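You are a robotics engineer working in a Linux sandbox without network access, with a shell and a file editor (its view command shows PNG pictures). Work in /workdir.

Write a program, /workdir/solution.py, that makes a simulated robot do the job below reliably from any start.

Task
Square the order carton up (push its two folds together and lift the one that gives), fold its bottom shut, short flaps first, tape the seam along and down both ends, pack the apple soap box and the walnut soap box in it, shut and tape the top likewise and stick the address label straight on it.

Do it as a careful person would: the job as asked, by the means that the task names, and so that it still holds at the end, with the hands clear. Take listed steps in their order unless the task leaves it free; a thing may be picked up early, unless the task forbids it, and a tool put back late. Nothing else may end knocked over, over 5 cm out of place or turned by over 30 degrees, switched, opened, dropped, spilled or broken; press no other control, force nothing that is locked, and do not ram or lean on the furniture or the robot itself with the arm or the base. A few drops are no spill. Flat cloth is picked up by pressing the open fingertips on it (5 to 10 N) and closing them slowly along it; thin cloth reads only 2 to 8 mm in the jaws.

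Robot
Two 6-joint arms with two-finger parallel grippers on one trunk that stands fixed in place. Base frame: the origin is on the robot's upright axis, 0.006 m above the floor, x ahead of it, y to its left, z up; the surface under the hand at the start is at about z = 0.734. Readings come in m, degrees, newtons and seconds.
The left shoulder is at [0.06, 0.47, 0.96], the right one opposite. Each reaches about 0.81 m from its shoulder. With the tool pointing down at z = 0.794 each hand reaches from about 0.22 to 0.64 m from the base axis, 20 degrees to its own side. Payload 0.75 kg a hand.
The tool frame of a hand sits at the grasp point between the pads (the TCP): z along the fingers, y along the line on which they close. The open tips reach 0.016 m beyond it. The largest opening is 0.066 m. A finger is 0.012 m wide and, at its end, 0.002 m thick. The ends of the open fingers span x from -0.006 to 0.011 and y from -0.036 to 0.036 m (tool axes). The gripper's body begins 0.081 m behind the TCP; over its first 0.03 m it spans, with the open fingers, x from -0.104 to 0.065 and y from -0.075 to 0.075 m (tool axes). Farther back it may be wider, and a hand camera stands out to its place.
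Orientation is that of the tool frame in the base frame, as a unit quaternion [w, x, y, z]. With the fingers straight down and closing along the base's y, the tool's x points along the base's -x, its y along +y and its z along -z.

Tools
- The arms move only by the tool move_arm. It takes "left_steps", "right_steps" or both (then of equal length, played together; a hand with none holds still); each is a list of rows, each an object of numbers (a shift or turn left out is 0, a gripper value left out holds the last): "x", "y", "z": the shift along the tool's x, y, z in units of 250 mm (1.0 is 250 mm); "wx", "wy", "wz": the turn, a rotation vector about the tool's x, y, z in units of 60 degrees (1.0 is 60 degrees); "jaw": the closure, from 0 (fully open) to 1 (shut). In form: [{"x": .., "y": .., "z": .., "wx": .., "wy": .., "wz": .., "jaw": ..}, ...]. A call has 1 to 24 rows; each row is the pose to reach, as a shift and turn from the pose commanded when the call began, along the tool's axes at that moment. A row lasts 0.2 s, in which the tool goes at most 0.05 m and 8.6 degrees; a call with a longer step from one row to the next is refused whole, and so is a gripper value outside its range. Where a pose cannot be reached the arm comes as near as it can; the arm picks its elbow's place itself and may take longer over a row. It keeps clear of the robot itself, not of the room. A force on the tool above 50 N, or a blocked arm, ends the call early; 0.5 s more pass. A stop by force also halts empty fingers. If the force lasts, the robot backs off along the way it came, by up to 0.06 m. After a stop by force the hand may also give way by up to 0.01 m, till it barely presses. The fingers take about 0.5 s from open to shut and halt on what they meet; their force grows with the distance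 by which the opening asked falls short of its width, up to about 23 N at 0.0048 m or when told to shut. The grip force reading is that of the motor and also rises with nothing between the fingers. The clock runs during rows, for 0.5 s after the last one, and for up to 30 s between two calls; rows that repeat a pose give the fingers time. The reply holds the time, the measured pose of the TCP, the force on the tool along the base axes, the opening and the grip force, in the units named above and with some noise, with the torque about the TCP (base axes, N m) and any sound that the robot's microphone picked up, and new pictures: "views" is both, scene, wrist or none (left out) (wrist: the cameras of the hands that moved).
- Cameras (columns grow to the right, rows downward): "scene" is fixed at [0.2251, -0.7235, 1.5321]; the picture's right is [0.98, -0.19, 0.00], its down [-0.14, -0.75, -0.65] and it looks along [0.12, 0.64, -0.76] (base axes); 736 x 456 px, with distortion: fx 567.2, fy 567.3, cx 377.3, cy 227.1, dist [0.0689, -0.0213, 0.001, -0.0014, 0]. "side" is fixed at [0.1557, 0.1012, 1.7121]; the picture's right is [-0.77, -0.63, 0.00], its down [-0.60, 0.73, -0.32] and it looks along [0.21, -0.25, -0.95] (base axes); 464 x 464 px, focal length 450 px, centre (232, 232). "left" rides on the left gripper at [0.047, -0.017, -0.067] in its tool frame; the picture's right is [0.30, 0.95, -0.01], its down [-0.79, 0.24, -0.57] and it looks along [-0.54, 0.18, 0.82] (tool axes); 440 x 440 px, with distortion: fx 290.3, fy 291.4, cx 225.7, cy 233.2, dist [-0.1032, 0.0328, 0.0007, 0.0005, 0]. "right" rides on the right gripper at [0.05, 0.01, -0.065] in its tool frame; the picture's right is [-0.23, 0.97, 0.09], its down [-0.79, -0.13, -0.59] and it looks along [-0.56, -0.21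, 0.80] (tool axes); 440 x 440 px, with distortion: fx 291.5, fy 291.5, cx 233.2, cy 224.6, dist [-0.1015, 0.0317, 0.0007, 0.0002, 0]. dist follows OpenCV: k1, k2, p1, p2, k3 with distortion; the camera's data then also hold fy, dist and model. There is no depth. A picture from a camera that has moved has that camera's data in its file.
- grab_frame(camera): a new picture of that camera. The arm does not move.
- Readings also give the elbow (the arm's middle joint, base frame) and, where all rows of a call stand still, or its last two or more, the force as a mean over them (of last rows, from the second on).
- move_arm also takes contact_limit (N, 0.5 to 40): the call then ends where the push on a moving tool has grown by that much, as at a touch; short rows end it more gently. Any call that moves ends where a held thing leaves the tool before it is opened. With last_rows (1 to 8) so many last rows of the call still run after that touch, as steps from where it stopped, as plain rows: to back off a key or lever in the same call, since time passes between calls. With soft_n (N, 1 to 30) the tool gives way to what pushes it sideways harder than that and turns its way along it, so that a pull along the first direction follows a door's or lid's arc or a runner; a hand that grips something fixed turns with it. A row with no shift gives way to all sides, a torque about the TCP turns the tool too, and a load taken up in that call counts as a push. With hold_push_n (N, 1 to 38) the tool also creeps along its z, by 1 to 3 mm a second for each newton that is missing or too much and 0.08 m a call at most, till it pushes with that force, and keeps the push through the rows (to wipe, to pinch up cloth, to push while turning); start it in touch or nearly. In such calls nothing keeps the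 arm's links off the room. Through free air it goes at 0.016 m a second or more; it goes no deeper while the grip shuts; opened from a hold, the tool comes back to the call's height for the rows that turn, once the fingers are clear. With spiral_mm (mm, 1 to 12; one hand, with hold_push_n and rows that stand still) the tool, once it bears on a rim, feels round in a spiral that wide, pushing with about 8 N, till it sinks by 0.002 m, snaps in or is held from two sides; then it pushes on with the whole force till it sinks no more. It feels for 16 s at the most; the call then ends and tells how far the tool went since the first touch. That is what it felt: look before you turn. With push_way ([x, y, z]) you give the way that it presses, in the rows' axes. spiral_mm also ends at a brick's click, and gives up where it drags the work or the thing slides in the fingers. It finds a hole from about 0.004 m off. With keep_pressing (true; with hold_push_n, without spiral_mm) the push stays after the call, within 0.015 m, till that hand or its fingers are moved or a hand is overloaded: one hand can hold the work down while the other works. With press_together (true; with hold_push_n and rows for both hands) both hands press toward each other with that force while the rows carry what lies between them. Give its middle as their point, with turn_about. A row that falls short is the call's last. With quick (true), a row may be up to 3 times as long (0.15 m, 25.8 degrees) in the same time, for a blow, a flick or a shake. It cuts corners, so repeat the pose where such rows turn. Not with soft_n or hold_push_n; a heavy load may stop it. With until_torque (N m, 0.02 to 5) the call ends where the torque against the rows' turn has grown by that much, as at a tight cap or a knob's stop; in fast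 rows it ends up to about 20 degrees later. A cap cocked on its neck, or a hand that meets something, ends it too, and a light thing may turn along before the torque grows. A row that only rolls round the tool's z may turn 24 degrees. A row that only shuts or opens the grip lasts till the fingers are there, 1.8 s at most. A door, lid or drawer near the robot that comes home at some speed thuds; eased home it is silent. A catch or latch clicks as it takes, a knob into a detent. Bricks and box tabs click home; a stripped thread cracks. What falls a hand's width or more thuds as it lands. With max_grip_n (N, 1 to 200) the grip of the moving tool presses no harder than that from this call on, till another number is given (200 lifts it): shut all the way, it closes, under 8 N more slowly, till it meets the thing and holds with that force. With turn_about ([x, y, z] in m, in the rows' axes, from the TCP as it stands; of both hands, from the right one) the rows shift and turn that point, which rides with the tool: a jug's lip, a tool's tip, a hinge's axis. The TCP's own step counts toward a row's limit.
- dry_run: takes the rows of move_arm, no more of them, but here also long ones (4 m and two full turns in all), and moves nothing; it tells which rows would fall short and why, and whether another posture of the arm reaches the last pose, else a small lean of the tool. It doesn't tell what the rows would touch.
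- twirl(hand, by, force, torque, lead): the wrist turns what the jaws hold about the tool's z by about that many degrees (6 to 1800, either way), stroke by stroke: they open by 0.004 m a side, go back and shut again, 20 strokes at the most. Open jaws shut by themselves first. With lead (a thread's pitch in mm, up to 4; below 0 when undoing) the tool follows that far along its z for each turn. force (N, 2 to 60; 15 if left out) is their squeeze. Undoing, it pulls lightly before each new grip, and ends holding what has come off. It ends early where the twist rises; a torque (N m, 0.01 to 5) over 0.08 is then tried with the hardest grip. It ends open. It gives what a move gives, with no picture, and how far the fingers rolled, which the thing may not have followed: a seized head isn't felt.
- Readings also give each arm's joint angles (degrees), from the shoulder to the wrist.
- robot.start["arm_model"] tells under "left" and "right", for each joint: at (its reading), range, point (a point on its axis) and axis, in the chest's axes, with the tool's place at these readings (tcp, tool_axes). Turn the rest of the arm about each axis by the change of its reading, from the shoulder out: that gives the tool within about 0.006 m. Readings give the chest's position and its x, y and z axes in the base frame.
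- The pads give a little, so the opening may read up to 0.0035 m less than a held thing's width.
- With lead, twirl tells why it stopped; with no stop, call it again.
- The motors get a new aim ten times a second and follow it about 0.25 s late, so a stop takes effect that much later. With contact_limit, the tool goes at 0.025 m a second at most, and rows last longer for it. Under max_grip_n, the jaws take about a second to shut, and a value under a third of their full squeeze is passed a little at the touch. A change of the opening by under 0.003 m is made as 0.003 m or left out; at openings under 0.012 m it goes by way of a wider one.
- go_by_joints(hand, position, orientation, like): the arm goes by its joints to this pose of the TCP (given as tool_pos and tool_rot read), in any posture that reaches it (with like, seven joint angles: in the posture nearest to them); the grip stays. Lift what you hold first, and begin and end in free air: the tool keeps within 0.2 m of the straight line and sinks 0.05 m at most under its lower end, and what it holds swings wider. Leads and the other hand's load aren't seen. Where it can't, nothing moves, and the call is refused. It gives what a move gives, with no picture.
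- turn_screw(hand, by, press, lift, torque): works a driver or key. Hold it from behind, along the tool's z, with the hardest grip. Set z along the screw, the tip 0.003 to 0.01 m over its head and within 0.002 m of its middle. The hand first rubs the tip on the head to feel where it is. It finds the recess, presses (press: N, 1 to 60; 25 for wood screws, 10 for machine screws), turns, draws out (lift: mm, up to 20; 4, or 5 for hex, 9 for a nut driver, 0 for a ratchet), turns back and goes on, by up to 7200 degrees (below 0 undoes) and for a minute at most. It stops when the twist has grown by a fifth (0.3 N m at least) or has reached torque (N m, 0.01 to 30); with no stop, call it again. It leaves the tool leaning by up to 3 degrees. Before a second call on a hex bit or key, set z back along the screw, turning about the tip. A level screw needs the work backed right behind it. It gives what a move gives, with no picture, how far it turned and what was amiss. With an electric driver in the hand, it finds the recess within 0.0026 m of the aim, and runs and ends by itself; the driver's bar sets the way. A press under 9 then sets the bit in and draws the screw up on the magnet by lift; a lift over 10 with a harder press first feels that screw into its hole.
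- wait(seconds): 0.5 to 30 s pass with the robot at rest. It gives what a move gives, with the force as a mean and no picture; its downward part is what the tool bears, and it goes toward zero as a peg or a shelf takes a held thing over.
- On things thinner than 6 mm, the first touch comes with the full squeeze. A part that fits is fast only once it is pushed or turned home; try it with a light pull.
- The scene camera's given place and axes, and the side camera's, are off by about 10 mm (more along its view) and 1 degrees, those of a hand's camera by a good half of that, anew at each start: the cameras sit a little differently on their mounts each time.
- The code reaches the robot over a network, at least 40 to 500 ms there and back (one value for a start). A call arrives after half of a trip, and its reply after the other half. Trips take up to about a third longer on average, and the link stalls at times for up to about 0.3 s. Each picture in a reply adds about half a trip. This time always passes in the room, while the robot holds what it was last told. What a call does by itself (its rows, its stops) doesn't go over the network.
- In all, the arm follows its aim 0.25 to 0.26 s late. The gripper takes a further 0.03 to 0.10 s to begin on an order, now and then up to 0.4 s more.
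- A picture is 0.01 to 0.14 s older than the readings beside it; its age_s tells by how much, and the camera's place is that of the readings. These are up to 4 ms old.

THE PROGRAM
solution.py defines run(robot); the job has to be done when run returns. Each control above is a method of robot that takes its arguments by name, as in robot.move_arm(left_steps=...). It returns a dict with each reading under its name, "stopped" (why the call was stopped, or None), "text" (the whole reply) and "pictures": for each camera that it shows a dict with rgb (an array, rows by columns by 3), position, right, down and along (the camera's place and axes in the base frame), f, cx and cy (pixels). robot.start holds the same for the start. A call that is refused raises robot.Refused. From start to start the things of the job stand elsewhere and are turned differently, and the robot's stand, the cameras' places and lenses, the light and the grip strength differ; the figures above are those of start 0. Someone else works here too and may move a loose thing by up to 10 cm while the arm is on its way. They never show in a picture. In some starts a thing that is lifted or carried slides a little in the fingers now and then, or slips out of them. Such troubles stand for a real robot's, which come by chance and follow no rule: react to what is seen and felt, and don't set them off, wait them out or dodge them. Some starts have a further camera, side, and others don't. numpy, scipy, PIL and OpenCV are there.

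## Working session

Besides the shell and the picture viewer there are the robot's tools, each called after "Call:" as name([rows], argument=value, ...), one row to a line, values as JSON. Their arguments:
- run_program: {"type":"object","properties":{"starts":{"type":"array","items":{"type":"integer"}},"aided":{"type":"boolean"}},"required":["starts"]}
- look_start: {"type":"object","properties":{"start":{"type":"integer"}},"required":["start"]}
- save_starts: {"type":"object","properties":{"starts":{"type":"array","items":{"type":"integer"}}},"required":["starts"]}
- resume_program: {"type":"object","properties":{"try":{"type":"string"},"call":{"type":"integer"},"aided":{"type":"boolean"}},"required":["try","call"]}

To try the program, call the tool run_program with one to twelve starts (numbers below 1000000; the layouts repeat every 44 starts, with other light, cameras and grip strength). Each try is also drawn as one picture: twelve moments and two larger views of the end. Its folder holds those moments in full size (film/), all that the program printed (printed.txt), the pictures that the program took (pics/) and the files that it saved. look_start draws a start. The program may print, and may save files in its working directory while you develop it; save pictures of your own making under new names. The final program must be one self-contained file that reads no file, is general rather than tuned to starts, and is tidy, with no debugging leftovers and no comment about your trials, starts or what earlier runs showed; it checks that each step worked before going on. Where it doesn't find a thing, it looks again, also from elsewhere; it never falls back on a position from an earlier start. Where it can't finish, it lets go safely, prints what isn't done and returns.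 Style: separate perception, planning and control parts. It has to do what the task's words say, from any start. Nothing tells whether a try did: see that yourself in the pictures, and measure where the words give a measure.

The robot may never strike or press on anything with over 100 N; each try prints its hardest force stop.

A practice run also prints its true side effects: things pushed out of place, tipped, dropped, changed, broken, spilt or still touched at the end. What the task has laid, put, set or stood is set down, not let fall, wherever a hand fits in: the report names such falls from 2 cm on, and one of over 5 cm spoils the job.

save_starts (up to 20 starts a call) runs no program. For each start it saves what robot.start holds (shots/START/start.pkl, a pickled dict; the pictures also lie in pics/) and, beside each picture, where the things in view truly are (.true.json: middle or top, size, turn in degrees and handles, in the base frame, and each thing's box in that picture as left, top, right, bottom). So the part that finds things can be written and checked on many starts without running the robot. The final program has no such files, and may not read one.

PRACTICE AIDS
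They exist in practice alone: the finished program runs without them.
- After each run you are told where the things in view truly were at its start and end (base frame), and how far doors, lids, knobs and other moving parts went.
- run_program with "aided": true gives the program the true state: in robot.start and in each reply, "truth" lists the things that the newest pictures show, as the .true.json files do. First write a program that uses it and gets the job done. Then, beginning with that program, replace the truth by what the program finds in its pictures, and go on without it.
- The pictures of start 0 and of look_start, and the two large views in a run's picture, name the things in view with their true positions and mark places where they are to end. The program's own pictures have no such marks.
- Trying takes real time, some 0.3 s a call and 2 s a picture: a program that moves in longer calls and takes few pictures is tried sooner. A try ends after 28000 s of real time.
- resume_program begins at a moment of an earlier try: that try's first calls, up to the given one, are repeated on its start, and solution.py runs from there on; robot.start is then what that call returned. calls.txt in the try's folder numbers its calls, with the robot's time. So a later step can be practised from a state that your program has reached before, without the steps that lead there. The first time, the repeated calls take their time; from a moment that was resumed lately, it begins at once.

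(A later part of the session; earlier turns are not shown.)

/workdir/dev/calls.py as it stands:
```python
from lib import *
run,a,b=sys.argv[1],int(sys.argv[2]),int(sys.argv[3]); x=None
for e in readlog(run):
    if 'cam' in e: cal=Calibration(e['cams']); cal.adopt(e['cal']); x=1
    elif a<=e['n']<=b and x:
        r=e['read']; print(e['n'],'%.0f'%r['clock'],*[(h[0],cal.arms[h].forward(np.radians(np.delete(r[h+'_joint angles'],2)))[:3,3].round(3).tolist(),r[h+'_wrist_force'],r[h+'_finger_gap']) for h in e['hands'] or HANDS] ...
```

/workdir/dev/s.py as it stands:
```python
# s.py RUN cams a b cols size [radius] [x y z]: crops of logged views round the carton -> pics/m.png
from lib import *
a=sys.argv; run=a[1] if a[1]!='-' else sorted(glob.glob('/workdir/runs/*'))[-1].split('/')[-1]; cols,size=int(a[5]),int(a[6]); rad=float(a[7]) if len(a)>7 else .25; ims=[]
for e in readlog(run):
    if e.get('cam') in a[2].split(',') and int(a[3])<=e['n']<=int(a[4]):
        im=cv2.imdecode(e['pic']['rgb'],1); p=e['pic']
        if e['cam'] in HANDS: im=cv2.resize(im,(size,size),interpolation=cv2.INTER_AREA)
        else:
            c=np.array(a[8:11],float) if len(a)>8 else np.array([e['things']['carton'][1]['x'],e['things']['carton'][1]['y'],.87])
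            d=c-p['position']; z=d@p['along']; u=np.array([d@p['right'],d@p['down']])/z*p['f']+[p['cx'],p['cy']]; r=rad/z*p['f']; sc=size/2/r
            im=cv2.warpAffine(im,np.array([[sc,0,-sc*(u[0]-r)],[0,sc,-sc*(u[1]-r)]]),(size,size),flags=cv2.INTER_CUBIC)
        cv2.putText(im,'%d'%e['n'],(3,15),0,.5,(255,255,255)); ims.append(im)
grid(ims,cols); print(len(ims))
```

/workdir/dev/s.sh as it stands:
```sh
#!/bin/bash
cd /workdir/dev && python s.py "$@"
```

Call:
run_program(starts=[2200,2201,2202,2203,2204,2205,2206,2207,2208], aided=true)

```text
start 2200: the program ran to its end; ended at 958 s after 456 calls; force stops 0; side effects: none; picture: runs/129_start2200/film.png
truly, at the start (base frame, m): order carton middle [0.43, -0.149, 0.736], turned -96.0 degrees; apple soap box middle [0.237, 0.041, 0.749], turned -89.0 degrees; order carton inside top [0.386, -0.144, 0.813], turned -96.0 degrees; walnut soap box middle [0.324, 0.032, 0.749], turned -99.0 degrees; address label middle [0.444, 0.044, 0.81], turned -102.0 degrees; label feeder middle [0.47, 0.039, 0.772], turned -102.0 degrees; order carton left bottom flap middle [0.349, -0.105, 0.743], turned to 0.0 degrees (shut 90.0, open 0.0); order carton back bottom flap middle [0.325, -0.288, 0.745], turned to 0.0 degrees (shut 90.0, open 0.0); order carton back wall middle [0.413, -0.298, 0.745], turned to 178.0 degrees (shut 90.0, open 0.0); order carton right bottom flap middle [0.325, -0.323, 0.739], turned to -0.0 degrees (shut 90.0, open 0.0); order carton left wall middle [0.434, -0.114, 0.743], turned to 2.0 degrees (shut 90.0, open 0.0); order carton front bottom flap middle [0.342, -0.139, 0.736], turned to 0.0 degrees (shut 90.0, open 0.0); order carton right wall middle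 [0.409, -0.333, 0.739], turned to 2.0 degrees (shut 90.0, open 0.0); order carton back top flap middle [0.501, -0.308, 0.745], turned to 0.0 degrees (shut 90.0, open 0.0); order carton right top flap middle [0.493, -0.343, 0.739], turned to -0.0 degrees (shut 90.0, open 0.0); order carton left top flap middle [0.518, -0.124, 0.743], turned to 0.0 degrees (shut 90.0, open 0.0)
truly, at the end (base frame, m): order carton middle [0.348, -0.185, 0.861], turned -40.0 degrees; apple soap box middle [0.446, 0.351, 0.749], turned -89.0 degrees; order carton inside top [0.397, -0.126, 0.905], turned -40.0 degrees; walnut soap box middle [0.328, 0.312, 0.749], turned -99.0 degrees; address label middle [0.474, 0.071, 0.81], turned -106.0 degrees; red tape gun middle [0.303, -0.578, 0.763], turned -53.0 degrees
truly, parts that move: order carton left bottom flap turns from 90 (shut) to 0 (open) degrees: 0 at the start, -0.1 to 156.2 on the way, 93.1 at the end; order carton back bottom flap turns from 90 (shut) to 0 (open) degrees: 0 at the start, 0 to 90.4 on the way, 52.1 at the end; order carton back wall turns from 90 (shut) to 0 (open) degrees: 178 at the start, 45 to 178 on the way, 92.1 at the end; order carton right bottom flap turns from 90 (shut) to 0 (open) degrees: -0 at the start, -0 to 155.2 on the way, 92.3 at the end; order carton left wall turns from 90 (shut) to 0 (open) degrees: 2 at the start, 2 to 135 on the way, 87.9 at the end; order carton front bottom flap turns from 90 (shut) to 0 (open) degrees: 0 at the start, 0 to 90.4 on the way, 51.9 at the end; order carton right wall turns from 90 (shut) to 0 (open) degrees: 2 at the start, 2 to 135 on the way, 87.9 at the end; order carton back top flap turns from 90 (shut) to 0 (open) degrees: 0 at the start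, -0.4 to 1.4 on the way, 0.8 at the end
step 5 NoWay('no way to take the gun')
step 5 NoWay('no way to take the gun')
step 5 NoWay('no way to take the gun')
step 5 NoWay('no way to take the gun')
step 5 NoWay('no way to take the gun')
FAILED in step 5 NoWay('no way to take the gun')
clock 943 calls 456 cpu 448 MB 323

start 2201: the program ran to its end; ended at 1244 s after 693 calls; force stops 0; side effects: none; picture: runs/129_start2201/film.png
truly, at the start (base frame, m): order carton middle [0.388, -0.271, 0.732], turned -81.0 degrees; apple soap box middle [0.37, -0.017, 0.745], turned 113.0 degrees; order carton inside top [0.344, -0.278, 0.809], turned -81.0 degrees; walnut soap box middle [0.532, 0.147, 0.745], turned -14.0 degrees; address label middle [0.585, -0.018, 0.805], turned -75.0 degrees; order carton left wall middle [0.383, -0.236, 0.739], turned to 2.0 degrees (shut 90.0, open 0.0); order carton left bottom flap middle [0.299, -0.249, 0.739], turned to 0.0 degrees (shut 90.0, open 0.0); order carton front bottom flap middle [0.301, -0.284, 0.732], turned to 0.0 degrees (shut 90.0, open 0.0); order carton left top flap middle [0.467, -0.224, 0.739], turned to 0.0 degrees (shut 90.0, open 0.0); order carton front top flap middle [0.476, -0.258, 0.732], turned to 0.0 degrees (shut 90.0, open 0.0); label feeder middle [0.61, -0.011, 0.768], turned -75.0 degrees; order carton back wall middle [0.411, -0.419, 0.741], turned to 178.0 degrees (shut 90.0, open 0.0); order carton back bottom flap middle [0.323, -0.433, 0.741], turned to 0.0 degrees (shut 90.0, open 0.0); order carton back top flap middle [0.499, -0.406, 0.741], turned to 0.0 degrees (shut 90.0, open 0.0); order carton right wall middle [0.416, -0.454, 0.735], turned to 2.0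 degrees (shut 90.0, open 0.0); order carton right bottom flap middle [0.332, -0.467, 0.735], turned to -0.0 degrees (shut 90.0, open 0.0)
truly, at the end (base frame, m): order carton middle [0.44, -0.067, 0.783], turned -43.0 degrees; address label middle [0.386, -0.124, 0.835], turned -134.0 degrees; red tape gun middle [0.532, -0.645, 0.759], turned 30.0 degrees
truly, parts that move: order carton left wall turns from 90 (shut) to 0 (open) degrees: 2 at the start, 2 to 135 on the way, 87.5 at the end; order carton left bottom flap turns from 90 (shut) to 0 (open) degrees: 0 at the start, 0 to 155.8 on the way, 89.7 at the end; order carton front bottom flap turns from 90 (shut) to 0 (open) degrees: 0 at the start, 0 to 90.4 on the way, 90 at the end; order carton left top flap turns from 90 (shut) to 0 (open) degrees: 0 at the start, 0 to 155.8 on the way, 92.5 at the end; order carton front top flap turns from 90 (shut) to 0 (open) degrees: 0 at the start, -0.8 to 90.4 on the way, 90.4 at the end; order carton back wall turns from 90 (shut) to 0 (open) degrees: 178 at the start, 45 to 178 on the way, 92.5 at the end; order carton back bottom flap turns from 90 (shut) to 0 (open) degrees: 0 at the start, 0 to 90.4 on the way, 90 at the end; order carton back top flap turns from 90 (shut) to 0 (open) degrees: 0 at the start, -0.6 to 90.4 on the way, 90.3 at the end
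clock 1244 calls 693 cpu 145 MB 312

start 2202: the program ran to its end; ended at 1380 s after 708 calls; force stops 0; side effects: none; picture: runs/129_start2202/film.png
truly, at the start (base frame, m): order carton middle [0.387, -0.109, 0.741], turned -83.0 degrees; apple soap box middle [0.309, 0.267, 0.754], turned -171.0 degrees; order carton inside top [0.343, -0.114, 0.817], turned -83.0 degrees; walnut soap box middle [0.249, 0.131, 0.754], turned 173.0 degrees; address label middle [0.539, 0.149, 0.814], turned -124.0 degrees; order carton left bottom flap middle [0.298, -0.085, 0.747], turned to 0.0 degrees (shut 90.0, open 0.0); order carton left wall middle [0.383, -0.074, 0.747], turned to 2.0 degrees (shut 90.0, open 0.0); order carton front bottom flap middle [0.299, -0.12, 0.741], turned to 0.0 degrees (shut 90.0, open 0.0); label feeder middle [0.56, 0.135, 0.776], turned -124.0 degrees; order carton left top flap middle [0.467, -0.063, 0.747], turned to 0.0 degrees (shut 90.0, open 0.0); order carton front top flap middle [0.475, -0.097, 0.741], turned to 0.0 degrees (shut 90.0, open 0.0); order carton back bottom flap middle [0.318, -0.269, 0.75], turned to 0.0 degrees (shut 90.0, open 0.0); order carton back wall middle [0.406, -0.257, 0.75], turned to 178.0 degrees (shut 90.0, open 0.0); order carton back top flap middle [0.494, -0.246, 0.75], turned to 0.0 degrees (shut 90.0, open 0.0); carton leaflet middle [0.713, -0.238, 0.872], turned -86.0 degrees
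truly, at the end (base frame, m): order carton middle [0.456, -0.061, 0.791], turned -39.0 degrees; address label middle [0.405, -0.117, 0.844], turned -130.0 degrees; red tape gun middle [0.411, -0.479, 0.768], turned -32.0 degrees; order carton back wall middle [0.364, -0.184, 0.791], turned to 92.5 degrees (shut 90.0, open 0.0)
truly, parts that move: order carton left bottom flap turns from 90 (shut) to 0 (open) degrees: 0 at the start, 0 to 156 on the way, 89.9 at the end; order carton left wall turns from 90 (shut) to 0 (open) degrees: 2 at the start, 2 to 135 on the way, 87.5 at the end; order carton front bottom flap turns from 90 (shut) to 0 (open) degrees: 0 at the start, 0 to 90.4 on the way, 90 at the end; order carton left top flap turns from 90 (shut) to 0 (open) degrees: 0 at the start, 0 to 155.7 on the way, 92.9 at the end; order carton front top flap turns from 90 (shut) to 0 (open) degrees: 0 at the start, -1.6 to 90.4 on the way, 90.4 at the end; order carton back bottom flap turns from 90 (shut) to 0 (open) degrees: 0 at the start, 0 to 90.4 on the way, 90.1 at the end; order carton back wall turns from 90 (shut) to 0 (open) degrees: 178 at the start, 45 to 178 on the way, 92.5 at the end; order carton back top flap turns from 90 (shut) to 0 (open) degrees: 0 at the start, -0.4 to 90.4 on the way, 90.3 at the end
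clock 1380 calls 708 cpu 150 MB 307

start 2203: the program ran to its end; ended at 1281 s after 619 calls; force stops 0; side effects: none; picture: runs/129_start2203/film.png
truly, at the start (base frame, m): order carton middle [0.403, -0.085, 0.739], turned -82.0 degrees; apple soap box middle [0.367, 0.352, 0.752], turned -157.0 degrees; order carton inside top [0.359, -0.091, 0.816], turned -82.0 degrees; walnut soap box middle [0.364, 0.217, 0.752], turned 119.0 degrees; address label middle [0.533, 0.139, 0.813], turned -75.0 degrees; order carton left bottom flap middle [0.314, -0.062, 0.746], turned to 0.0 degrees (shut 90.0, open 0.0); order carton front bottom flap middle [0.316, -0.098, 0.739], turned to 0.0 degrees (shut 90.0, open 0.0); label feeder middle [0.558, 0.146, 0.775], turned -75.0 degrees; order carton left wall middle [0.398, -0.05, 0.746], turned to 2.0 degrees (shut 90.0, open 0.0); order carton back bottom flap middle [0.337, -0.246, 0.748], turned to 0.0 degrees (shut 90.0, open 0.0); order carton back wall middle [0.425, -0.233, 0.748], turned to 178.0 degrees (shut 90.0, open 0.0); order carton left top flap middle [0.482, -0.038, 0.746], turned to 0.0 degrees (shut 90.0, open 0.0); order carton front top flap middle [0.491, -0.072, 0.739], turned to 0.0 degrees (shut 90.0, open 0.0); order carton right bottom flap middle [0.346, -0.28, 0.742], turned to -0.0 degrees (shut 90.0, open 0.0); order carton right wall middle [0.43, -0.268, 0.742], turned to 2.0 degrees (shut 90.0, open 0.0); order carton back top flap middle [0.513, -0.22, 0.748], turned to 0.0 degrees (shut 90.0, open 0.0)
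truly, at the end (base frame, m): order carton middle [0.441, -0.064, 0.79], turned -37.0 degrees; order carton inside top [0.395, -0.126, 0.745], turned -37.0 degrees; walnut soap box middle [0.388, -0.09, 0.759], turned -127.0 degrees; address label middle [0.39, -0.121, 0.842], turned -127.0 degrees; red tape gun middle [0.52, -0.5, 0.766], turned 15.0 degrees; order carton back wall middle [0.354, -0.191, 0.79], turned to 92.5 degrees (shut 90.0, open 0.0); order carton back top flap middle [0.377, -0.16, 0.84], turned to 90.4 degrees (shut 90.0, open 0.0)
truly, parts that move: order carton left bottom flap turns from 90 (shut) to 0 (open) degrees: 0 at the start, 0 to 156.4 on the way, 89.7 at the end; order carton front bottom flap turns from 90 (shut) to 0 (open) degrees: 0 at the start, 0 to 90.4 on the way, 90 at the end; order carton left wall turns from 90 (shut) to 0 (open) degrees: 2 at the start, 2 to 135 on the way, 87.5 at the end; order carton back bottom flap turns from 90 (shut) to 0 (open) degrees: 0 at the start, 0 to 90.4 on the way, 90 at the end; order carton back wall turns from 90 (shut) to 0 (open) degrees: 178 at the start, 45 to 178 on the way, 92.5 at the end; order carton left top flap turns from 90 (shut) to 0 (open) degrees: 0 at the start, 0 to 155.5 on the way, 92.5 at the end; order carton front top flap turns from 90 (shut) to 0 (open) degrees: 0 at the start, -1.6 to 90.4 on the way, 90.4 at the end; order carton right bottom flap turns from 90 (shut) to 0 (open) degrees: -0 at the start, -0 to 155.9 on the way, 89.7 at the end
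clock 1280 calls 619 cpu 147 MB 305

start 2204: the program ran to its end; ended at 1813 s after 858 calls; force stops 0; side effects: none; picture: runs/129_start2204/film.png
truly, at the start (base frame, m): order carton middle [0.444, -0.098, 0.743], turned -96.0 degrees; apple soap box middle [0.364, 0.225, 0.756], turned -89.0 degrees; order carton inside top [0.4, -0.093, 0.82], turned -96.0 degrees; walnut soap box middle [0.363, 0.118, 0.756], turned -19.0 degrees; address label middle [0.542, 0.126, 0.816], turned -69.0 degrees; order carton left bottom flap middle [0.363, -0.054, 0.75], turned to 0.0 degrees (shut 90.0, open 0.0); order carton front bottom flap middle [0.356, -0.089, 0.743], turned to 0.0 degrees (shut 90.0, open 0.0); order carton left wall middle [0.448, -0.063, 0.75], turned to 2.0 degrees (shut 90.0, open 0.0); order carton back bottom flap middle [0.34, -0.238, 0.752], turned to 0.0 degrees (shut 90.0, open 0.0); order carton back wall middle [0.428, -0.247, 0.752], turned to 178.0 degrees (shut 90.0, open 0.0); order carton right bottom flap middle [0.34, -0.273, 0.746], turned to -0.0 degrees (shut 90.0, open 0.0); order carton left top flap middle [0.532, -0.072, 0.75], turned to 0.0 degrees (shut 90.0, open 0.0); order carton front top flap middle [0.532, -0.108, 0.743], turned to 0.0 degrees (shut 90.0, open 0.0); order carton right wall middle [0.424, -0.282, 0.746], turned to 2.0 degrees (shut 90.0, open 0.0); label feeder middle [0.566, 0.135, 0.779], turned -69.0 degrees; order carton back top flap middle [0.516, -0.257, 0.752], turned to 0.0 degrees (shut 90.0, open 0.0)
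truly, at the end (base frame, m): order carton middle [0.404, -0.119, 0.794], turned -43.0 degrees; apple soap box middle [0.392, -0.183, 0.763], turned 45.0 degrees; order carton inside top [0.351, -0.174, 0.749], turned -43.0 degrees; walnut soap box middle [0.349, -0.14, 0.763], turned 47.0 degrees; address label middle [0.241, 0.507, 0.932], turned 173.0 degrees; red tape gun middle [0.494, -0.533, 0.77], turned -5.0 degrees; order carton back wall middle [0.303, -0.235, 0.794], turned to 92.6 degrees (shut 90.0, open 0.0); order carton back top flap middle [0.33, -0.207, 0.844], turned to 90.4 degrees (shut 90.0, open 0.0); order carton right top flap middle [0.406, -0.228, 0.839], turned to 92.4 degrees (shut 90.0, open 0.0); order carton right wall middle [0.435, -0.253, 0.794], turned to 87.4 degrees (shut 90.0, open 0.0); order carton back bottom flap middle [0.33, -0.207, 0.743], turned to 90.0 degrees (shut 90.0, open 0.0)
truly, parts that move: order carton left bottom flap turns from 90 (shut) to 0 (open) degrees: 0 at the start, 0 to 155.8 on the way, 89.7 at the end; order carton front bottom flap turns from 90 (shut) to 0 (open) degrees: 0 at the start, 0 to 90.4 on the way, 90 at the end; order carton left wall turns from 90 (shut) to 0 (open) degrees: 2 at the start, 2 to 135 on the way, 87.4 at the end; order carton back bottom flap turns from 90 (shut) to 0 (open) degrees: 0 at the start, 0 to 90.4 on the way, 90 at the end; order carton back wall turns from 90 (shut) to 0 (open) degrees: 178 at the start, 45 to 178 on the way, 92.6 at the end; order carton right bottom flap turns from 90 (shut) to 0 (open) degrees: -0 at the start, -0 to 156.4 on the way, 89.7 at the end; order carton left top flap turns from 90 (shut) to 0 (open) degrees: 0 at the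 start, 0 to 155.5 on the way, 92.2 at the end; order carton front top flap turns from 90 (shut) to 0 (open) degrees: 0 at the start, -1 to 90.4 on the way, 90.3 at the end
step 12 Trouble("the label doesn't lie straight on the carton")
step 12 Trouble("the label doesn't lie straight on the carton")
step 12 Trouble("the label doesn't lie straight on the carton")
step 12 Trouble("the label doesn't lie straight on the carton")
step 12 Trouble("the label doesn't lie straight on the carton")
FAILED in step 12 Trouble("the label doesn't lie straight on the carton")
clock 1813 calls 858 cpu 236 MB 324

start 2205: the program ran to its end; ended at 1447 s after 709 calls; force stops 0; side effects: none; picture: runs/129_start2205/film.png
truly, at the start (base frame, m): order carton middle [0.353, -0.108, 0.736], turned -81.0 degrees; apple soap box middle [0.256, 0.023, 0.749], turned -175.0 degrees; order carton inside top [0.309, -0.114, 0.812], turned -81.0 degrees; walnut soap box middle [0.271, 0.278, 0.749], turned -24.0 degrees; address label middle [0.446, 0.16, 0.809], turned -87.0 degrees; label feeder middle [0.472, 0.161, 0.771], turned -87.0 degrees; order carton left wall middle [0.348, -0.073, 0.742], turned to 2.0 degrees (shut 90.0, open 0.0); order carton left bottom flap middle [0.264, -0.086, 0.742], turned to 0.0 degrees (shut 90.0, open 0.0); order carton front bottom flap middle [0.266, -0.121, 0.736], turned to 0.0 degrees (shut 90.0, open 0.0); order carton left top flap middle [0.432, -0.06, 0.742], turned to 0.0 degrees (shut 90.0, open 0.0); order carton front top flap middle [0.441, -0.094, 0.736], turned to 0.0 degrees (shut 90.0, open 0.0); order carton back wall middle [0.376, -0.256, 0.745], turned to 178.0 degrees (shut 90.0, open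 0.0); order carton back bottom flap middle [0.289, -0.269, 0.745], turned to 0.0 degrees (shut 90.0, open 0.0); order carton back top flap middle [0.464, -0.242, 0.745], turned to 0.0 degrees (shut 90.0, open 0.0); carton leaflet middle [0.709, -0.186, 0.866], turned -87.0 degrees; red tape gun middle [0.387, -0.478, 0.763], turned 54.0 degrees
truly, at the end (base frame, m): order carton middle [0.465, -0.043, 0.786], turned -43.0 degrees; apple soap box middle [0.454, -0.098, 0.755], turned -131.0 degrees; order carton inside top [0.413, -0.099, 0.742], turned -43.0 degrees; walnut soap box middle [0.407, -0.058, 0.756], turned 46.0 degrees; address label middle [0.413, -0.097, 0.839], turned -132.0 degrees; red tape gun middle [0.386, -0.477, 0.763], turned 54.0 degrees
truly, parts that move: order carton left wall turns from 90 (shut) to 0 (open) degrees: 2 at the start, 2 to 135 on the way, 87.4 at the end; order carton left bottom flap turns from 90 (shut) to 0 (open) degrees: 0 at the start, 0 to 155.9 on the way, 89.7 at the end; order carton front bottom flap turns from 90 (shut) to 0 (open) degrees: 0 at the start, 0 to 90.4 on the way, 90 at the end; order carton left top flap turns from 90 (shut) to 0 (open) degrees: 0 at the start, 0 to 156.7 on the way, 93.3 at the end; order carton front top flap turns from 90 (shut) to 0 (open) degrees: 0 at the start, -1.4 to 90.4 on the way, 90.4 at the end; order carton back wall turns from 90 (shut) to 0 (open) degrees: 178 at the start, 45 to 178 on the way, 92.6 at the end; order carton back bottom flap turns from 90 (shut) to 0 (open) degrees: 0 at the start, 0 to 90.5 on the way, 90 at the end; order carton back top flap turns from 90 (shut) to 0 (open) degrees: 0 at the start, -0.4 to 90.4 on the way, 90.4 at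 the end
step 9 Trouble('no place to work on the carton')
clock 1447 calls 709 cpu 247 MB 302

start 2206: the program ran to its end; ended at 1672 s after 742 calls; force stops 0; side effects: none; picture: runs/129_start2206/film.png
truly, at the start (base frame, m): order carton middle [0.386, -0.133, 0.744], turned -97.0 degrees; apple soap box middle [0.368, 0.043, 0.757], turned -89.0 degrees; order carton inside top [0.342, -0.127, 0.82], turned -97.0 degrees; walnut soap box middle [0.308, 0.154, 0.757], turned 71.0 degrees; address label middle [0.511, 0.099, 0.817], turned -94.0 degrees; order carton front bottom flap middle [0.298, -0.122, 0.744], turned to 0.0 degrees (shut 90.0, open 0.0); order carton left bottom flap middle [0.306, -0.087, 0.75], turned to 0.0 degrees (shut 90.0, open 0.0); label feeder middle [0.537, 0.097, 0.779], turned -94.0 degrees; order carton back bottom flap middle [0.278, -0.27, 0.753], turned to 0.0 degrees (shut 90.0, open 0.0); order carton left wall middle [0.391, -0.098, 0.75], turned to 2.0 degrees (shut 90.0, open 0.0); order carton back wall middle [0.366, -0.282, 0.753], turned to 178.0 degrees (shut 90.0, open 0.0); order carton left top flap middle [0.475, -0.109, 0.75], turned to 0.0 degrees (shut 90.0, open 0.0); order carton front top flap middle [0.474, -0.145, 0.744], turned to 0.0 degrees (shut 90.0, open 0.0); order carton back top flap middle [0.455, -0.293, 0.753], turned to 0.0 degrees (shut 90.0, open 0.0)
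truly, at the end (base frame, m): order carton middle [0.468, -0.042, 0.794], turned -41.0 degrees; address label middle [0.416, -0.102, 0.847], turned -129.0 degrees; red tape gun middle [0.375, -0.536, 0.771], turned 58.0 degrees
truly, parts that move: order carton front bottom flap turns from 90 (shut) to 0 (open) degrees: 0 at the start, 0 to 90.4 on the way, 90.1 at the end; order carton left bottom flap turns from 90 (shut) to 0 (open) degrees: 0 at the start, 0 to 155.8 on the way, 89.8 at the end; order carton back bottom flap turns from 90 (shut) to 0 (open) degrees: 0 at the start, 0 to 90.4 on the way, 90.1 at the end; order carton left wall turns from 90 (shut) to 0 (open) degrees: 2 at the start, 2 to 135 on the way, 87.5 at the end; order carton back wall turns from 90 (shut) to 0 (open) degrees: 178 at the start, 45 to 178 on the way, 92.5 at the end; order carton left top flap turns from 90 (shut) to 0 (open) degrees: 0 at the start, 0 to 155.8 on the way, 93.3 at the end; order carton front top flap turns from 90 (shut) to 0 (open) degrees: 0 at the start, -2.1 to 90.4 on the way, 90.4 at the end; order carton back top flap turns from 90 (shut) to 0 (open) degrees: 0 at the start, -0.5 to 90.5 on the way, 90.4 at the end
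clock 1672 calls 742 cpu 166 MB 303

start 2207: the program ran to its end; ended at 1499 s after 763 calls; force stops 0; side effects: none; picture: runs/129_start2207/film.png
truly, at the start (base frame, m): order carton middle [0.35, -0.126, 0.75], turned -96.0 degrees; apple soap box middle [0.344, 0.073, 0.763], turned 140.0 degrees; order carton inside top [0.306, -0.121, 0.826], turned -96.0 degrees; walnut soap box middle [0.335, 0.181, 0.763], turned 104.0 degrees; address label middle [0.511, 0.066, 0.823], turned -55.0 degrees; label feeder middle [0.532, 0.081, 0.785], turned -55.0 degrees; order carton left wall middle [0.354, -0.091, 0.756], turned to 2.0 degrees (shut 90.0, open 0.0); order carton left bottom flap middle [0.269, -0.082, 0.756], turned to 0.0 degrees (shut 90.0, open 0.0); order carton front bottom flap middle [0.262, -0.116, 0.75], turned to 0.0 degrees (shut 90.0, open 0.0); order carton back wall middle [0.334, -0.275, 0.759], turned to 178.0 degrees (shut 90.0, open 0.0); order carton left top flap middle [0.438, -0.1, 0.756], turned to 0.0 degrees (shut 90.0, open 0.0); order carton back bottom flap middle [0.246, -0.265, 0.759], turned to 0.0 degrees (shut 90.0, open 0.0); order carton front top flap middle [0.438, -0.135, 0.75], turned to 0.0 degrees (shut 90.0, open 0.0); order carton back top flap middle [0.422, -0.284, 0.759], turned to 0.0 degrees (shut 90.0, open 0.0); order carton right wall middle [0.33, -0.31, 0.752], turned to 2.0 degrees (shut 90.0, open 0.0); order carton right bottom flap middle [0.246, -0.3, 0.752], turned to -0.0 degrees (shut 90.0, open 0.0)
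truly, at the end (base frame, m): order carton middle [0.413, -0.074, 0.8], turned -41.0 degrees; address label middle [0.361, -0.133, 0.853], turned -134.0 degrees; red tape gun middle [0.521, -0.539, 0.777], turned 12.0 degrees
truly, parts that move: order carton left wall turns from 90 (shut) to 0 (open) degrees: 2 at the start, 2 to 135 on the way, 87.4 at the end; order carton left bottom flap turns from 90 (shut) to 0 (open) degrees: 0 at the start, 0 to 156 on the way, 89.9 at the end; order carton front bottom flap turns from 90 (shut) to 0 (open) degrees: 0 at the start, 0 to 90.4 on the way, 90.1 at the end; order carton back wall turns from 90 (shut) to 0 (open) degrees: 178 at the start, 45 to 178 on the way, 92.6 at the end; order carton left top flap turns from 90 (shut) to 0 (open) degrees: 0 at the start, 0 to 155.8 on the way, 92.5 at the end; order carton back bottom flap turns from 90 (shut) to 0 (open) degrees: 0 at the start, 0 to 90.4 on the way, 90.1 at the end; order carton front top flap turns from 90 (shut) to 0 (open) degrees: 0 at the start, 0 to 90.4 on the way, 90.4 at the end; order carton back top flap turns from 90 (shut) to 0 (open) degrees: 0 at the start, -0.6 to 90.4 on the way, 90.3 at the end
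clock 1499 calls 763 cpu 191 MB 330

start 2208: the program ran to its end; ended at 1352 s after 689 calls; force stops 0; side effects: none; picture: runs/129_start2208/film.png
truly, at the start (base frame, m): apple soap box middle [0.316, 0.341, 0.756], turned 160.0 degrees; order carton inside top [0.433, -0.064, 0.819], turned -113.0 degrees; walnut soap box middle [0.444, 0.149, 0.756], turned 106.0 degrees; address label middle [0.638, 0.167, 0.816], turned -87.0 degrees; order carton front bottom flap middle [0.392, -0.046, 0.743], turned to 0.0 degrees (shut 90.0, open 0.0); order carton back bottom flap middle [0.332, -0.184, 0.752], turned to 0.0 degrees (shut 90.0, open 0.0); order carton left bottom flap middle [0.409, -0.016, 0.749], turned to 0.0 degrees (shut 90.0, open 0.0); order carton right bottom flap middle [0.322, -0.218, 0.745], turned to -0.0 degrees (shut 90.0, open 0.0); order carton back wall middle [0.414, -0.219, 0.752], turned to 178.0 degrees (shut 90.0, open 0.0); order carton left wall middle [0.487, -0.049, 0.749], turned to 2.0 degrees (shut 90.0, open 0.0); order carton right wall middle [0.4, -0.251, 0.745], turned to 2.0 degrees (shut 90.0, open 0.0); order carton front top flap middle [0.555, -0.117, 0.743], turned to 0.0 degrees (shut 90.0, open 0.0); order carton back top flap middle [0.496, -0.254, 0.752], turned to 0.0 degrees (shut 90.0, open 0.0); order carton left top flap middle [0.565, -0.083, 0.749], turned to 0.0 degrees (shut 90.0, open 0.0); order carton right top flap middle [0.478, -0.285, 0.745], turned to -0.0 degrees (shut 90.0, open 0.0); label feeder middle [0.664, 0.168, 0.778], turned -87.0 degrees
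truly, at the end (base frame, m): order carton middle [0.453, -0.05, 0.793], turned -37.0 degrees; address label middle [0.405, -0.11, 0.846], turned -129.0 degrees; order carton back wall middle [0.365, -0.176, 0.793], turned to 92.5 degrees (shut 90.0, open 0.0)
truly, parts that move: order carton front bottom flap turns from 90 (shut) to 0 (open) degrees: 0 at the start, 0 to 90.5 on the way, 90.1 at the end; order carton back bottom flap turns from 90 (shut) to 0 (open) degrees: 0 at the start, 0 to 90.4 on the way, 90.1 at the end; order carton left bottom flap turns from 90 (shut) to 0 (open) degrees: 0 at the start, 0 to 155.7 on the way, 89.7 at the end; order carton right bottom flap turns from 90 (shut) to 0 (open) degrees: -0 at the start, -0 to 156.3 on the way, 89.7 at the end; order carton back wall turns from 90 (shut) to 0 (open) degrees: 178 at the start, 45 to 178 on the way, 92.5 at the end; order carton left wall turns from 90 (shut) to 0 (open) degrees: 2 at the start, 2 to 135 on the way, 87.5 at the end; order carton right wall turns from 90 (shut) to 0 (open) degrees: 2 at the start, 2 to 135 on the way, 87.5 at the end; order carton front top flap turns from 90 (shut) to 0 (open) degrees: 0 at the start, -2.7 to 90.4 on the way, 90.4 at the end
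clock 1352 calls 689 cpu 157 MB 308
```

```bash
cd /workdir && grep -n -i "gun\|astray\|=====\|TROUBLE" runs/129_start2200/dbg.txt | cut -c1-230 | head -60
```

```text
1:0 0s ===== 0 find the things
6:56 125s   see gun {'x': 0.295, 'y': -0.576, 'yaw': -52.6, 'table': 0.735} agr [(0.0, 0), (0.82, 114), (0.0, 0), (0.0, 0), (0.64, 126)] res 0.79 err [-8.  2.  1.] 0.4
11:56 125s ===== 1 make room
26:106 230s astray ['gun']
35:130 297s astray ['gun']
44:158 400s astray ['gun']
53:184 472s astray ['gun']
60:206 510s ===== 2 square the carton up
76:234 562s ===== 3 stand it bottom up
85:254 617s ===== 4 fold the bottom's short flaps
99:285 659s ===== 5 shut and tape the bottom
133:359 774s WHY take the gun [('r d405-stand p1', 3), ('r d405-stand p0', 3)]
134:359 774s TROUBLE NoWay('no way to take the gun') ['shut', 'take', 'reach', 'choose', 'choose']
141:380 806s   see gun {'x': 0.29, 'y': -0.575, 'yaw': -52.9, 'table': 0.734} agr [(0.0, 0), (0.82, 110)] res 1.00 err [-13.   3.   0.] 0.1
143:382 806s astray ['gun']
146:382 806s WHY take the gun [('r d405-stand p1', 3), ('r d405-stand p0', 3)]
147:382 806s TROUBLE NoWay('no way to take the gun') ['shut', 'take', 'reach', 'choose', 'choose']
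154:401 852s   see gun {'x': 0.289, 'y': -0.575, 'yaw': -52.9, 'table': 0.734} agr [(0.0, 0), (0.81, 109)] res 1.00 err [-14.   3.   0.] 0.1
156:403 852s astray ['gun']
159:403 852s WHY take the gun [('r d405-stand p1', 3), ('r d405-stand p0', 3)]
160:403 852s TROUBLE NoWay('no way to take the gun') ['shut', 'take', 'reach', 'choose', 'choose']
167:420 890s   see gun {'x': 0.289, 'y': -0.575, 'yaw': -52.9, 'table': 0.734} agr [(0.0, 0), (0.82, 109)] res 1.00 err [-14.   3.   0.] 0.1
169:422 890s astray ['gun']
172:422 890s WHY take the gun [('r d405-stand p1', 3), ('r d405-stand p0', 3)]
173:422 890s TROUBLE NoWay('no way to take the gun') ['shut', 'take', 'reach', 'choose', 'choose']
178:433 908s   see gun {'x': 0.29, 'y': -0.575, 'yaw': -52.9, 'table': 0.734} agr [(0.0, 0), (0.81, 109)] res 1.00 err [-13.   3.   0.] 0.1
180:435 908s astray ['gun']
183:435 908s WHY take the gun [('r d405-stand p1', 3), ('r d405-stand p0', 3)]
184:435 908s TROUBLE NoWay('no way to take the gun') ['shut', 'take', 'reach', 'choose', 'choose']
191:454 943s   see gun {'x': 0.289, 'y': -0.575, 'yaw': -52.9, 'table': 0.734} agr [(0.0, 0), (0.81, 109)] res 1.00 err [-14.   3.   0.] 0.1
193:456 943s astray ['gun']
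196:456 943s WHY take the gun [('r d405-stand p1', 3), ('r d405-stand p0', 3)]
202:    self.take("gun", **TAKING_GUN)
213:sol.NoWay: no way to take the gun
```

```bash
cd /workdir && awk '/===== 11/{f=1} f' runs/129_start2204/dbg.txt | cut -c1-260 | head -30; ls runs/129_start2204/*label*
```

```text
634 1308s ===== 11 lay the label on the carton
635 1308s   see carton {'x': 0.42, 'y': -0.102, 'yaw': 139.4, 'table': 0.739, 'below': 90.0, 'corner': 92.8, 'flap0': 90.0, 'flap1': 90.0, 'flap2': 90.0, 'flap3': 90.0, 'strips': 1.0} agr [(0.71, 247)] res 0.82 err [-8.  3. -2.] 0.4
635 1308s take the label {'hand': 'left', 'bend': 20, 'swing': -25, 'roll': -1} 1.59
639 1318s   see feeder {'x': 0.558, 'y': 0.139, 'yaw': -68.7, 'table': 0.739} agr [(0.81, 152), (0.66, 105)] res 0.93 err [-8.  4. -2.] 0.3
647 1331s lay the label on the carton {'hand': 'left', 'way': -1, 'bend': 40} 0.388
652 1349s   see carton {'x': 0.419, 'y': -0.102, 'yaw': 139.3, 'table': 0.739, 'below': 90.0, 'corner': 92.5, 'flap0': 90.0, 'flap1': 90.0, 'flap2': 90.0, 'flap3': 90.0, 'strips': 1.0} agr [(0.62, 247)] res 0.81 err [-8.  3. -2.] 0.3
659 1358s   see label {'x': 0.439, 'y': -0.121, 'yaw': -130.6, 'table': 0.934, 'slope': 50.7, 'droop': 1.6} agr [(0.92, 83), (0.0, 0)] res 1.00 err [-4.  0.  1.] 1.4
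661 1358s   see carton {'x': 0.42, 'y': -0.102, 'yaw': 140.1, 'table': 0.739, 'below': 90.0, 'corner': 92.3, 'flap0': 90.0, 'flap1': 90.0, 'flap2': 90.0, 'flap3': 90.0, 'strips': 1.0} agr [(0.0, 0), (0.63, 174)] res 0.78 err [-8.  3. -2.] 1.1
671 1382s CK 12
671 1382s ===== 12 press the label on
673 1387s press the label on {'hand': 'right', 'lean': 22, 'toward': -1, 'roll': 1} 0.012
676 1388s   see carton {'x': 0.42, 'y': -0.103, 'yaw': 139.4, 'table': 0.739, 'below': 90.0, 'corner': 95.1, 'flap0': 90.0, 'flap1': 90.0, 'flap2': 90.0, 'flap3': 90.0, 'strips': 1.0} agr [(0.6, 61), (0.53, 47)] res 0.82 err [-9.  4. -2.] 0.4
690 1432s   see carton {'x': 0.414, 'y': -0.111, 'yaw': 139.1, 'table': 0.739, 'below': 90.0, 'corner': 92.6, 'flap0': 90.0, 'flap1': 90.0, 'flap2': 90.0, 'flap3': 90.0, 'strips': 1.0} agr [(0.61, 94), (0.58, 165)] res 0.86 err [-6.  3. -2.] 0.1
690 1432s   see label {'x': 0.404, 'y': -0.083, 'yaw': 230.0, 'table': 0.844} agr [(0.0, 0), (0.26, 96)] res 0.34 err [ 138. -552.  -94.] 73.0
692 1437s TROUBLE Trouble("the label doesn't lie straight on the carton") ['press_label']
693 1437s   >>   ('order ca', [0.468, -0.053, 0.794], -41.0, 90)
695 1439s   see carton {'x': 0.414, 'y': -0.11, 'yaw': 139.4, 'table': 0.739, 'below': 90.0, 'corner': 92.5, 'flap0': 90.0, 'flap1': 90.0, 'flap2': 90.0, 'flap3': 90.0, 'strips': 1.0} agr [(0.65, 227)] res 0.77 err [-6.  4. -2.] 0.4
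696 1439s   see feeder {'x': 0.56, 'y': 0.143, 'yaw': -68.7, 'table': 0.739} agr [(0.38, 177)] res 0.93 err [-6.  8. -2.] 0.3
696 1439s   see feeder {'x': 0.561, 'y': 0.142, 'yaw': -68.1, 'table': 0.739} agr [(0.41, 177)] res 0.96 err [-5.  7. -2.] 0.9
703 1454s   see feeder {'x': 0.559, 'y': 0.139, 'yaw': -69.0, 'table': 0.739} agr [(0.29, 128), (0.52, 177)] res 0.87 err [-7.  4. -2.] 0.0
708 1464s   see feeder {'x': 0.558, 'y': 0.138, 'yaw': -68.7, 'table': 0.739} agr [(0.36, 128), (0.53, 177)] res 1.00 err [-8.  3. -2.] 0.3
713 1476s   see feeder {'x': 0.558, 'y': 0.138, 'yaw': -69.5, 'table': 0.739} agr [(0.38, 128), (0.52, 177)] res 0.99 err [-8.  3. -2.] -0.5
721 1494s   see gun {'x': 0.487, 'y': -0.53, 'yaw': -4.4, 'table': 0.739, 'cost': 0.5} agr [(0.8, 87)] res 1.00 err [-7.  3. -2.] 0.6
721 1494s astray []
721 1494s CK 12r1
721 1494s press the label on {'hand': 'right', 'lean': 5, 'toward': -1, 'roll': 1} 1.036
724 1498s   see carton {'x': 0.414, 'y': -0.11, 'yaw': 138.6, 'table': 0.739, 'below': 90.0, 'corner': 92.9, 'flap0': 82.5, 'flap1': 85.0, 'flap2': 67.5, 'flap3': 80.0, 'strips': 1.0} agr [(0.54, 101), (0.4, 45)] res 0.74 err [-6.  3. -2.] -0.4
740 1543s   see carton {'x': 0.399, 'y': -0.126, 'yaw': 138.5, 'table': 0.739, 'below': 90.0, 'corner': 93.3, 'flap0': 82.5, 'flap1': 85.0, 'flap2': 67.5, 'flap3': 80.0, 'strips': 1.0} agr [(0.61, 96), (0.63, 137)] res 0.84 err [-7.  4. -2.] 0.5
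740 1543s   see label {'x': 0.418, 'y': -0.091, 'yaw': 228.5, 'table': 0.844} agr [(0.0, 0), (0.29, 96)] res 0.34 err [ 178. -591.  -87.] 55.5
742 1549s TROUBLE Trouble("the label doesn't lie straight on the carton") ['press_label']
runs/129_start2204/d659_label.jpg
runs/129_start2204/d690_label.jpg
runs/129_start2204/d740_label.jpg
runs/129_start2204/d769_label.jpg
runs/129_start2204/d797_label.jpg
runs/129_start2204/d828_label.jpg
runs/129_start2204/d856_label.jpg
```

```bash
cd /workdir && dev/s.sh 129_start2204 scene,left,right 636 676 4 440 >/dev/null; cd dev; python calls.py 129_start2204 640 673 | cut -c1-220
```

```text
640 1319 ('l', [0.45, 0.117, 0.82], [-3.1, 3.0, 2.6], 0.04) 
641 1320 ('l', [0.452, 0.119, 0.822], [-1.6, 4.7, 2.5], 0.04) 
642 1321 ('l', [0.451, 0.12, 0.821], [1.3, -1.4, 1.4], 0.04) 
643 1322 ('l', [0.451, 0.118, 0.823], [2.6, -3.6, -5.1], 0.04) 
644 1324 ('l', [0.475, 0.125, 0.823], [-3.6, 4.2, 3.2], 0.04) 
645 1324 ('l', [0.474, 0.126, 0.822], [0.1, -0.7, 2.6], 0.04) 
646 1326 ('l', [0.475, 0.126, 0.825], [-2.6, 3.0, 8.6], 0.0003) 
647 1331 ('l', [0.497, 0.136, 0.936], [-0.3, 0.2, -4.2], 0.0003) 
648 1337 ('l', [0.432, 0.084, 1.047], [-3.8, 3.4, 0.6], 0.0003) 
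649 1342 ('l', [0.415, 0.016, 0.987], [-4.1, 5.1, -0.6], 0.0003) 
650 1348 ('l', [0.439, -0.06, 1.013], [-5.0, 5.9, -0.1], 0.0003) 
651 1349 ('l', [0.422, -0.078, 0.967], [-0.5, 0.1, 2.9], 0.0003) 
653 1351 ('l', [0.421, -0.078, 0.965], [1.2, -1.2, 1.3], 0.0003) 
654 1351 ('l', [0.419, -0.079, 0.971], [0.8, -1.5, -3.5], 0.0003) 
655 1352 ('l', [0.42, -0.079, 0.972], [-4.7, 4.3, 0.3], 0.0003) 
656 1353 ('l', [0.42, -0.08, 0.972], [-4.5, 5.9, 1.2], 0.0003) 
657 1358 ('r', [0.499, -0.204, 1.106], [-8.7, -2.7, -4.5], 0.0656) 
662 1360 ('l', [0.42, -0.076, 0.961], [6.9, -7.4, -1.5], 0.0003) 
663 1360 ('l', [0.417, -0.077, 0.964], [6.5, -6.8, -2.8], 0.0003) 
664 1361 ('l', [0.417, -0.078, 0.964], [-3.7, 4.3, 1.4], 0.0003) 
665 1362 ('l', [0.42, -0.077, 0.965], [-5.5, 6.4, 0.5], 0.0003) 
666 1367 ('l', [0.391, -0.053, 0.871], [-0.1, -1.1, 1.8], 0.0003) 
667 1368 ('l', [0.39, -0.053, 0.868], [1.0, -0.5, 5.5], 0.0003) 
668 1372 ('r', [0.46, -0.135, 0.908], [2.4, 0.7, 2.4], 0.0397) 
669 1377 ('r', [0.442, -0.12, 0.858], [3.4, 3.2, 14.2], 0.0397) 
670 1381 ('l', [0.379, -0.022, 0.935], [-0.4, -1.7, -3.4], 0.0159) 
671 1382 ('r', [0.444, -0.121, 0.907], [-0.2, -0.3, -4.1], 0.0397) 
672 1386 ('l', [0.235, 0.472, 0.995], [3.3, 0.2, 1.7], 0.0159) 
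673 1387 ('l', [0.234, 0.473, 0.995], [1.3, 0.1, 1.9], 0.0159) ('r', [0.444, -0.121, 0.908], [-0.8, 0.5, -5.1], 0.0397) 
```

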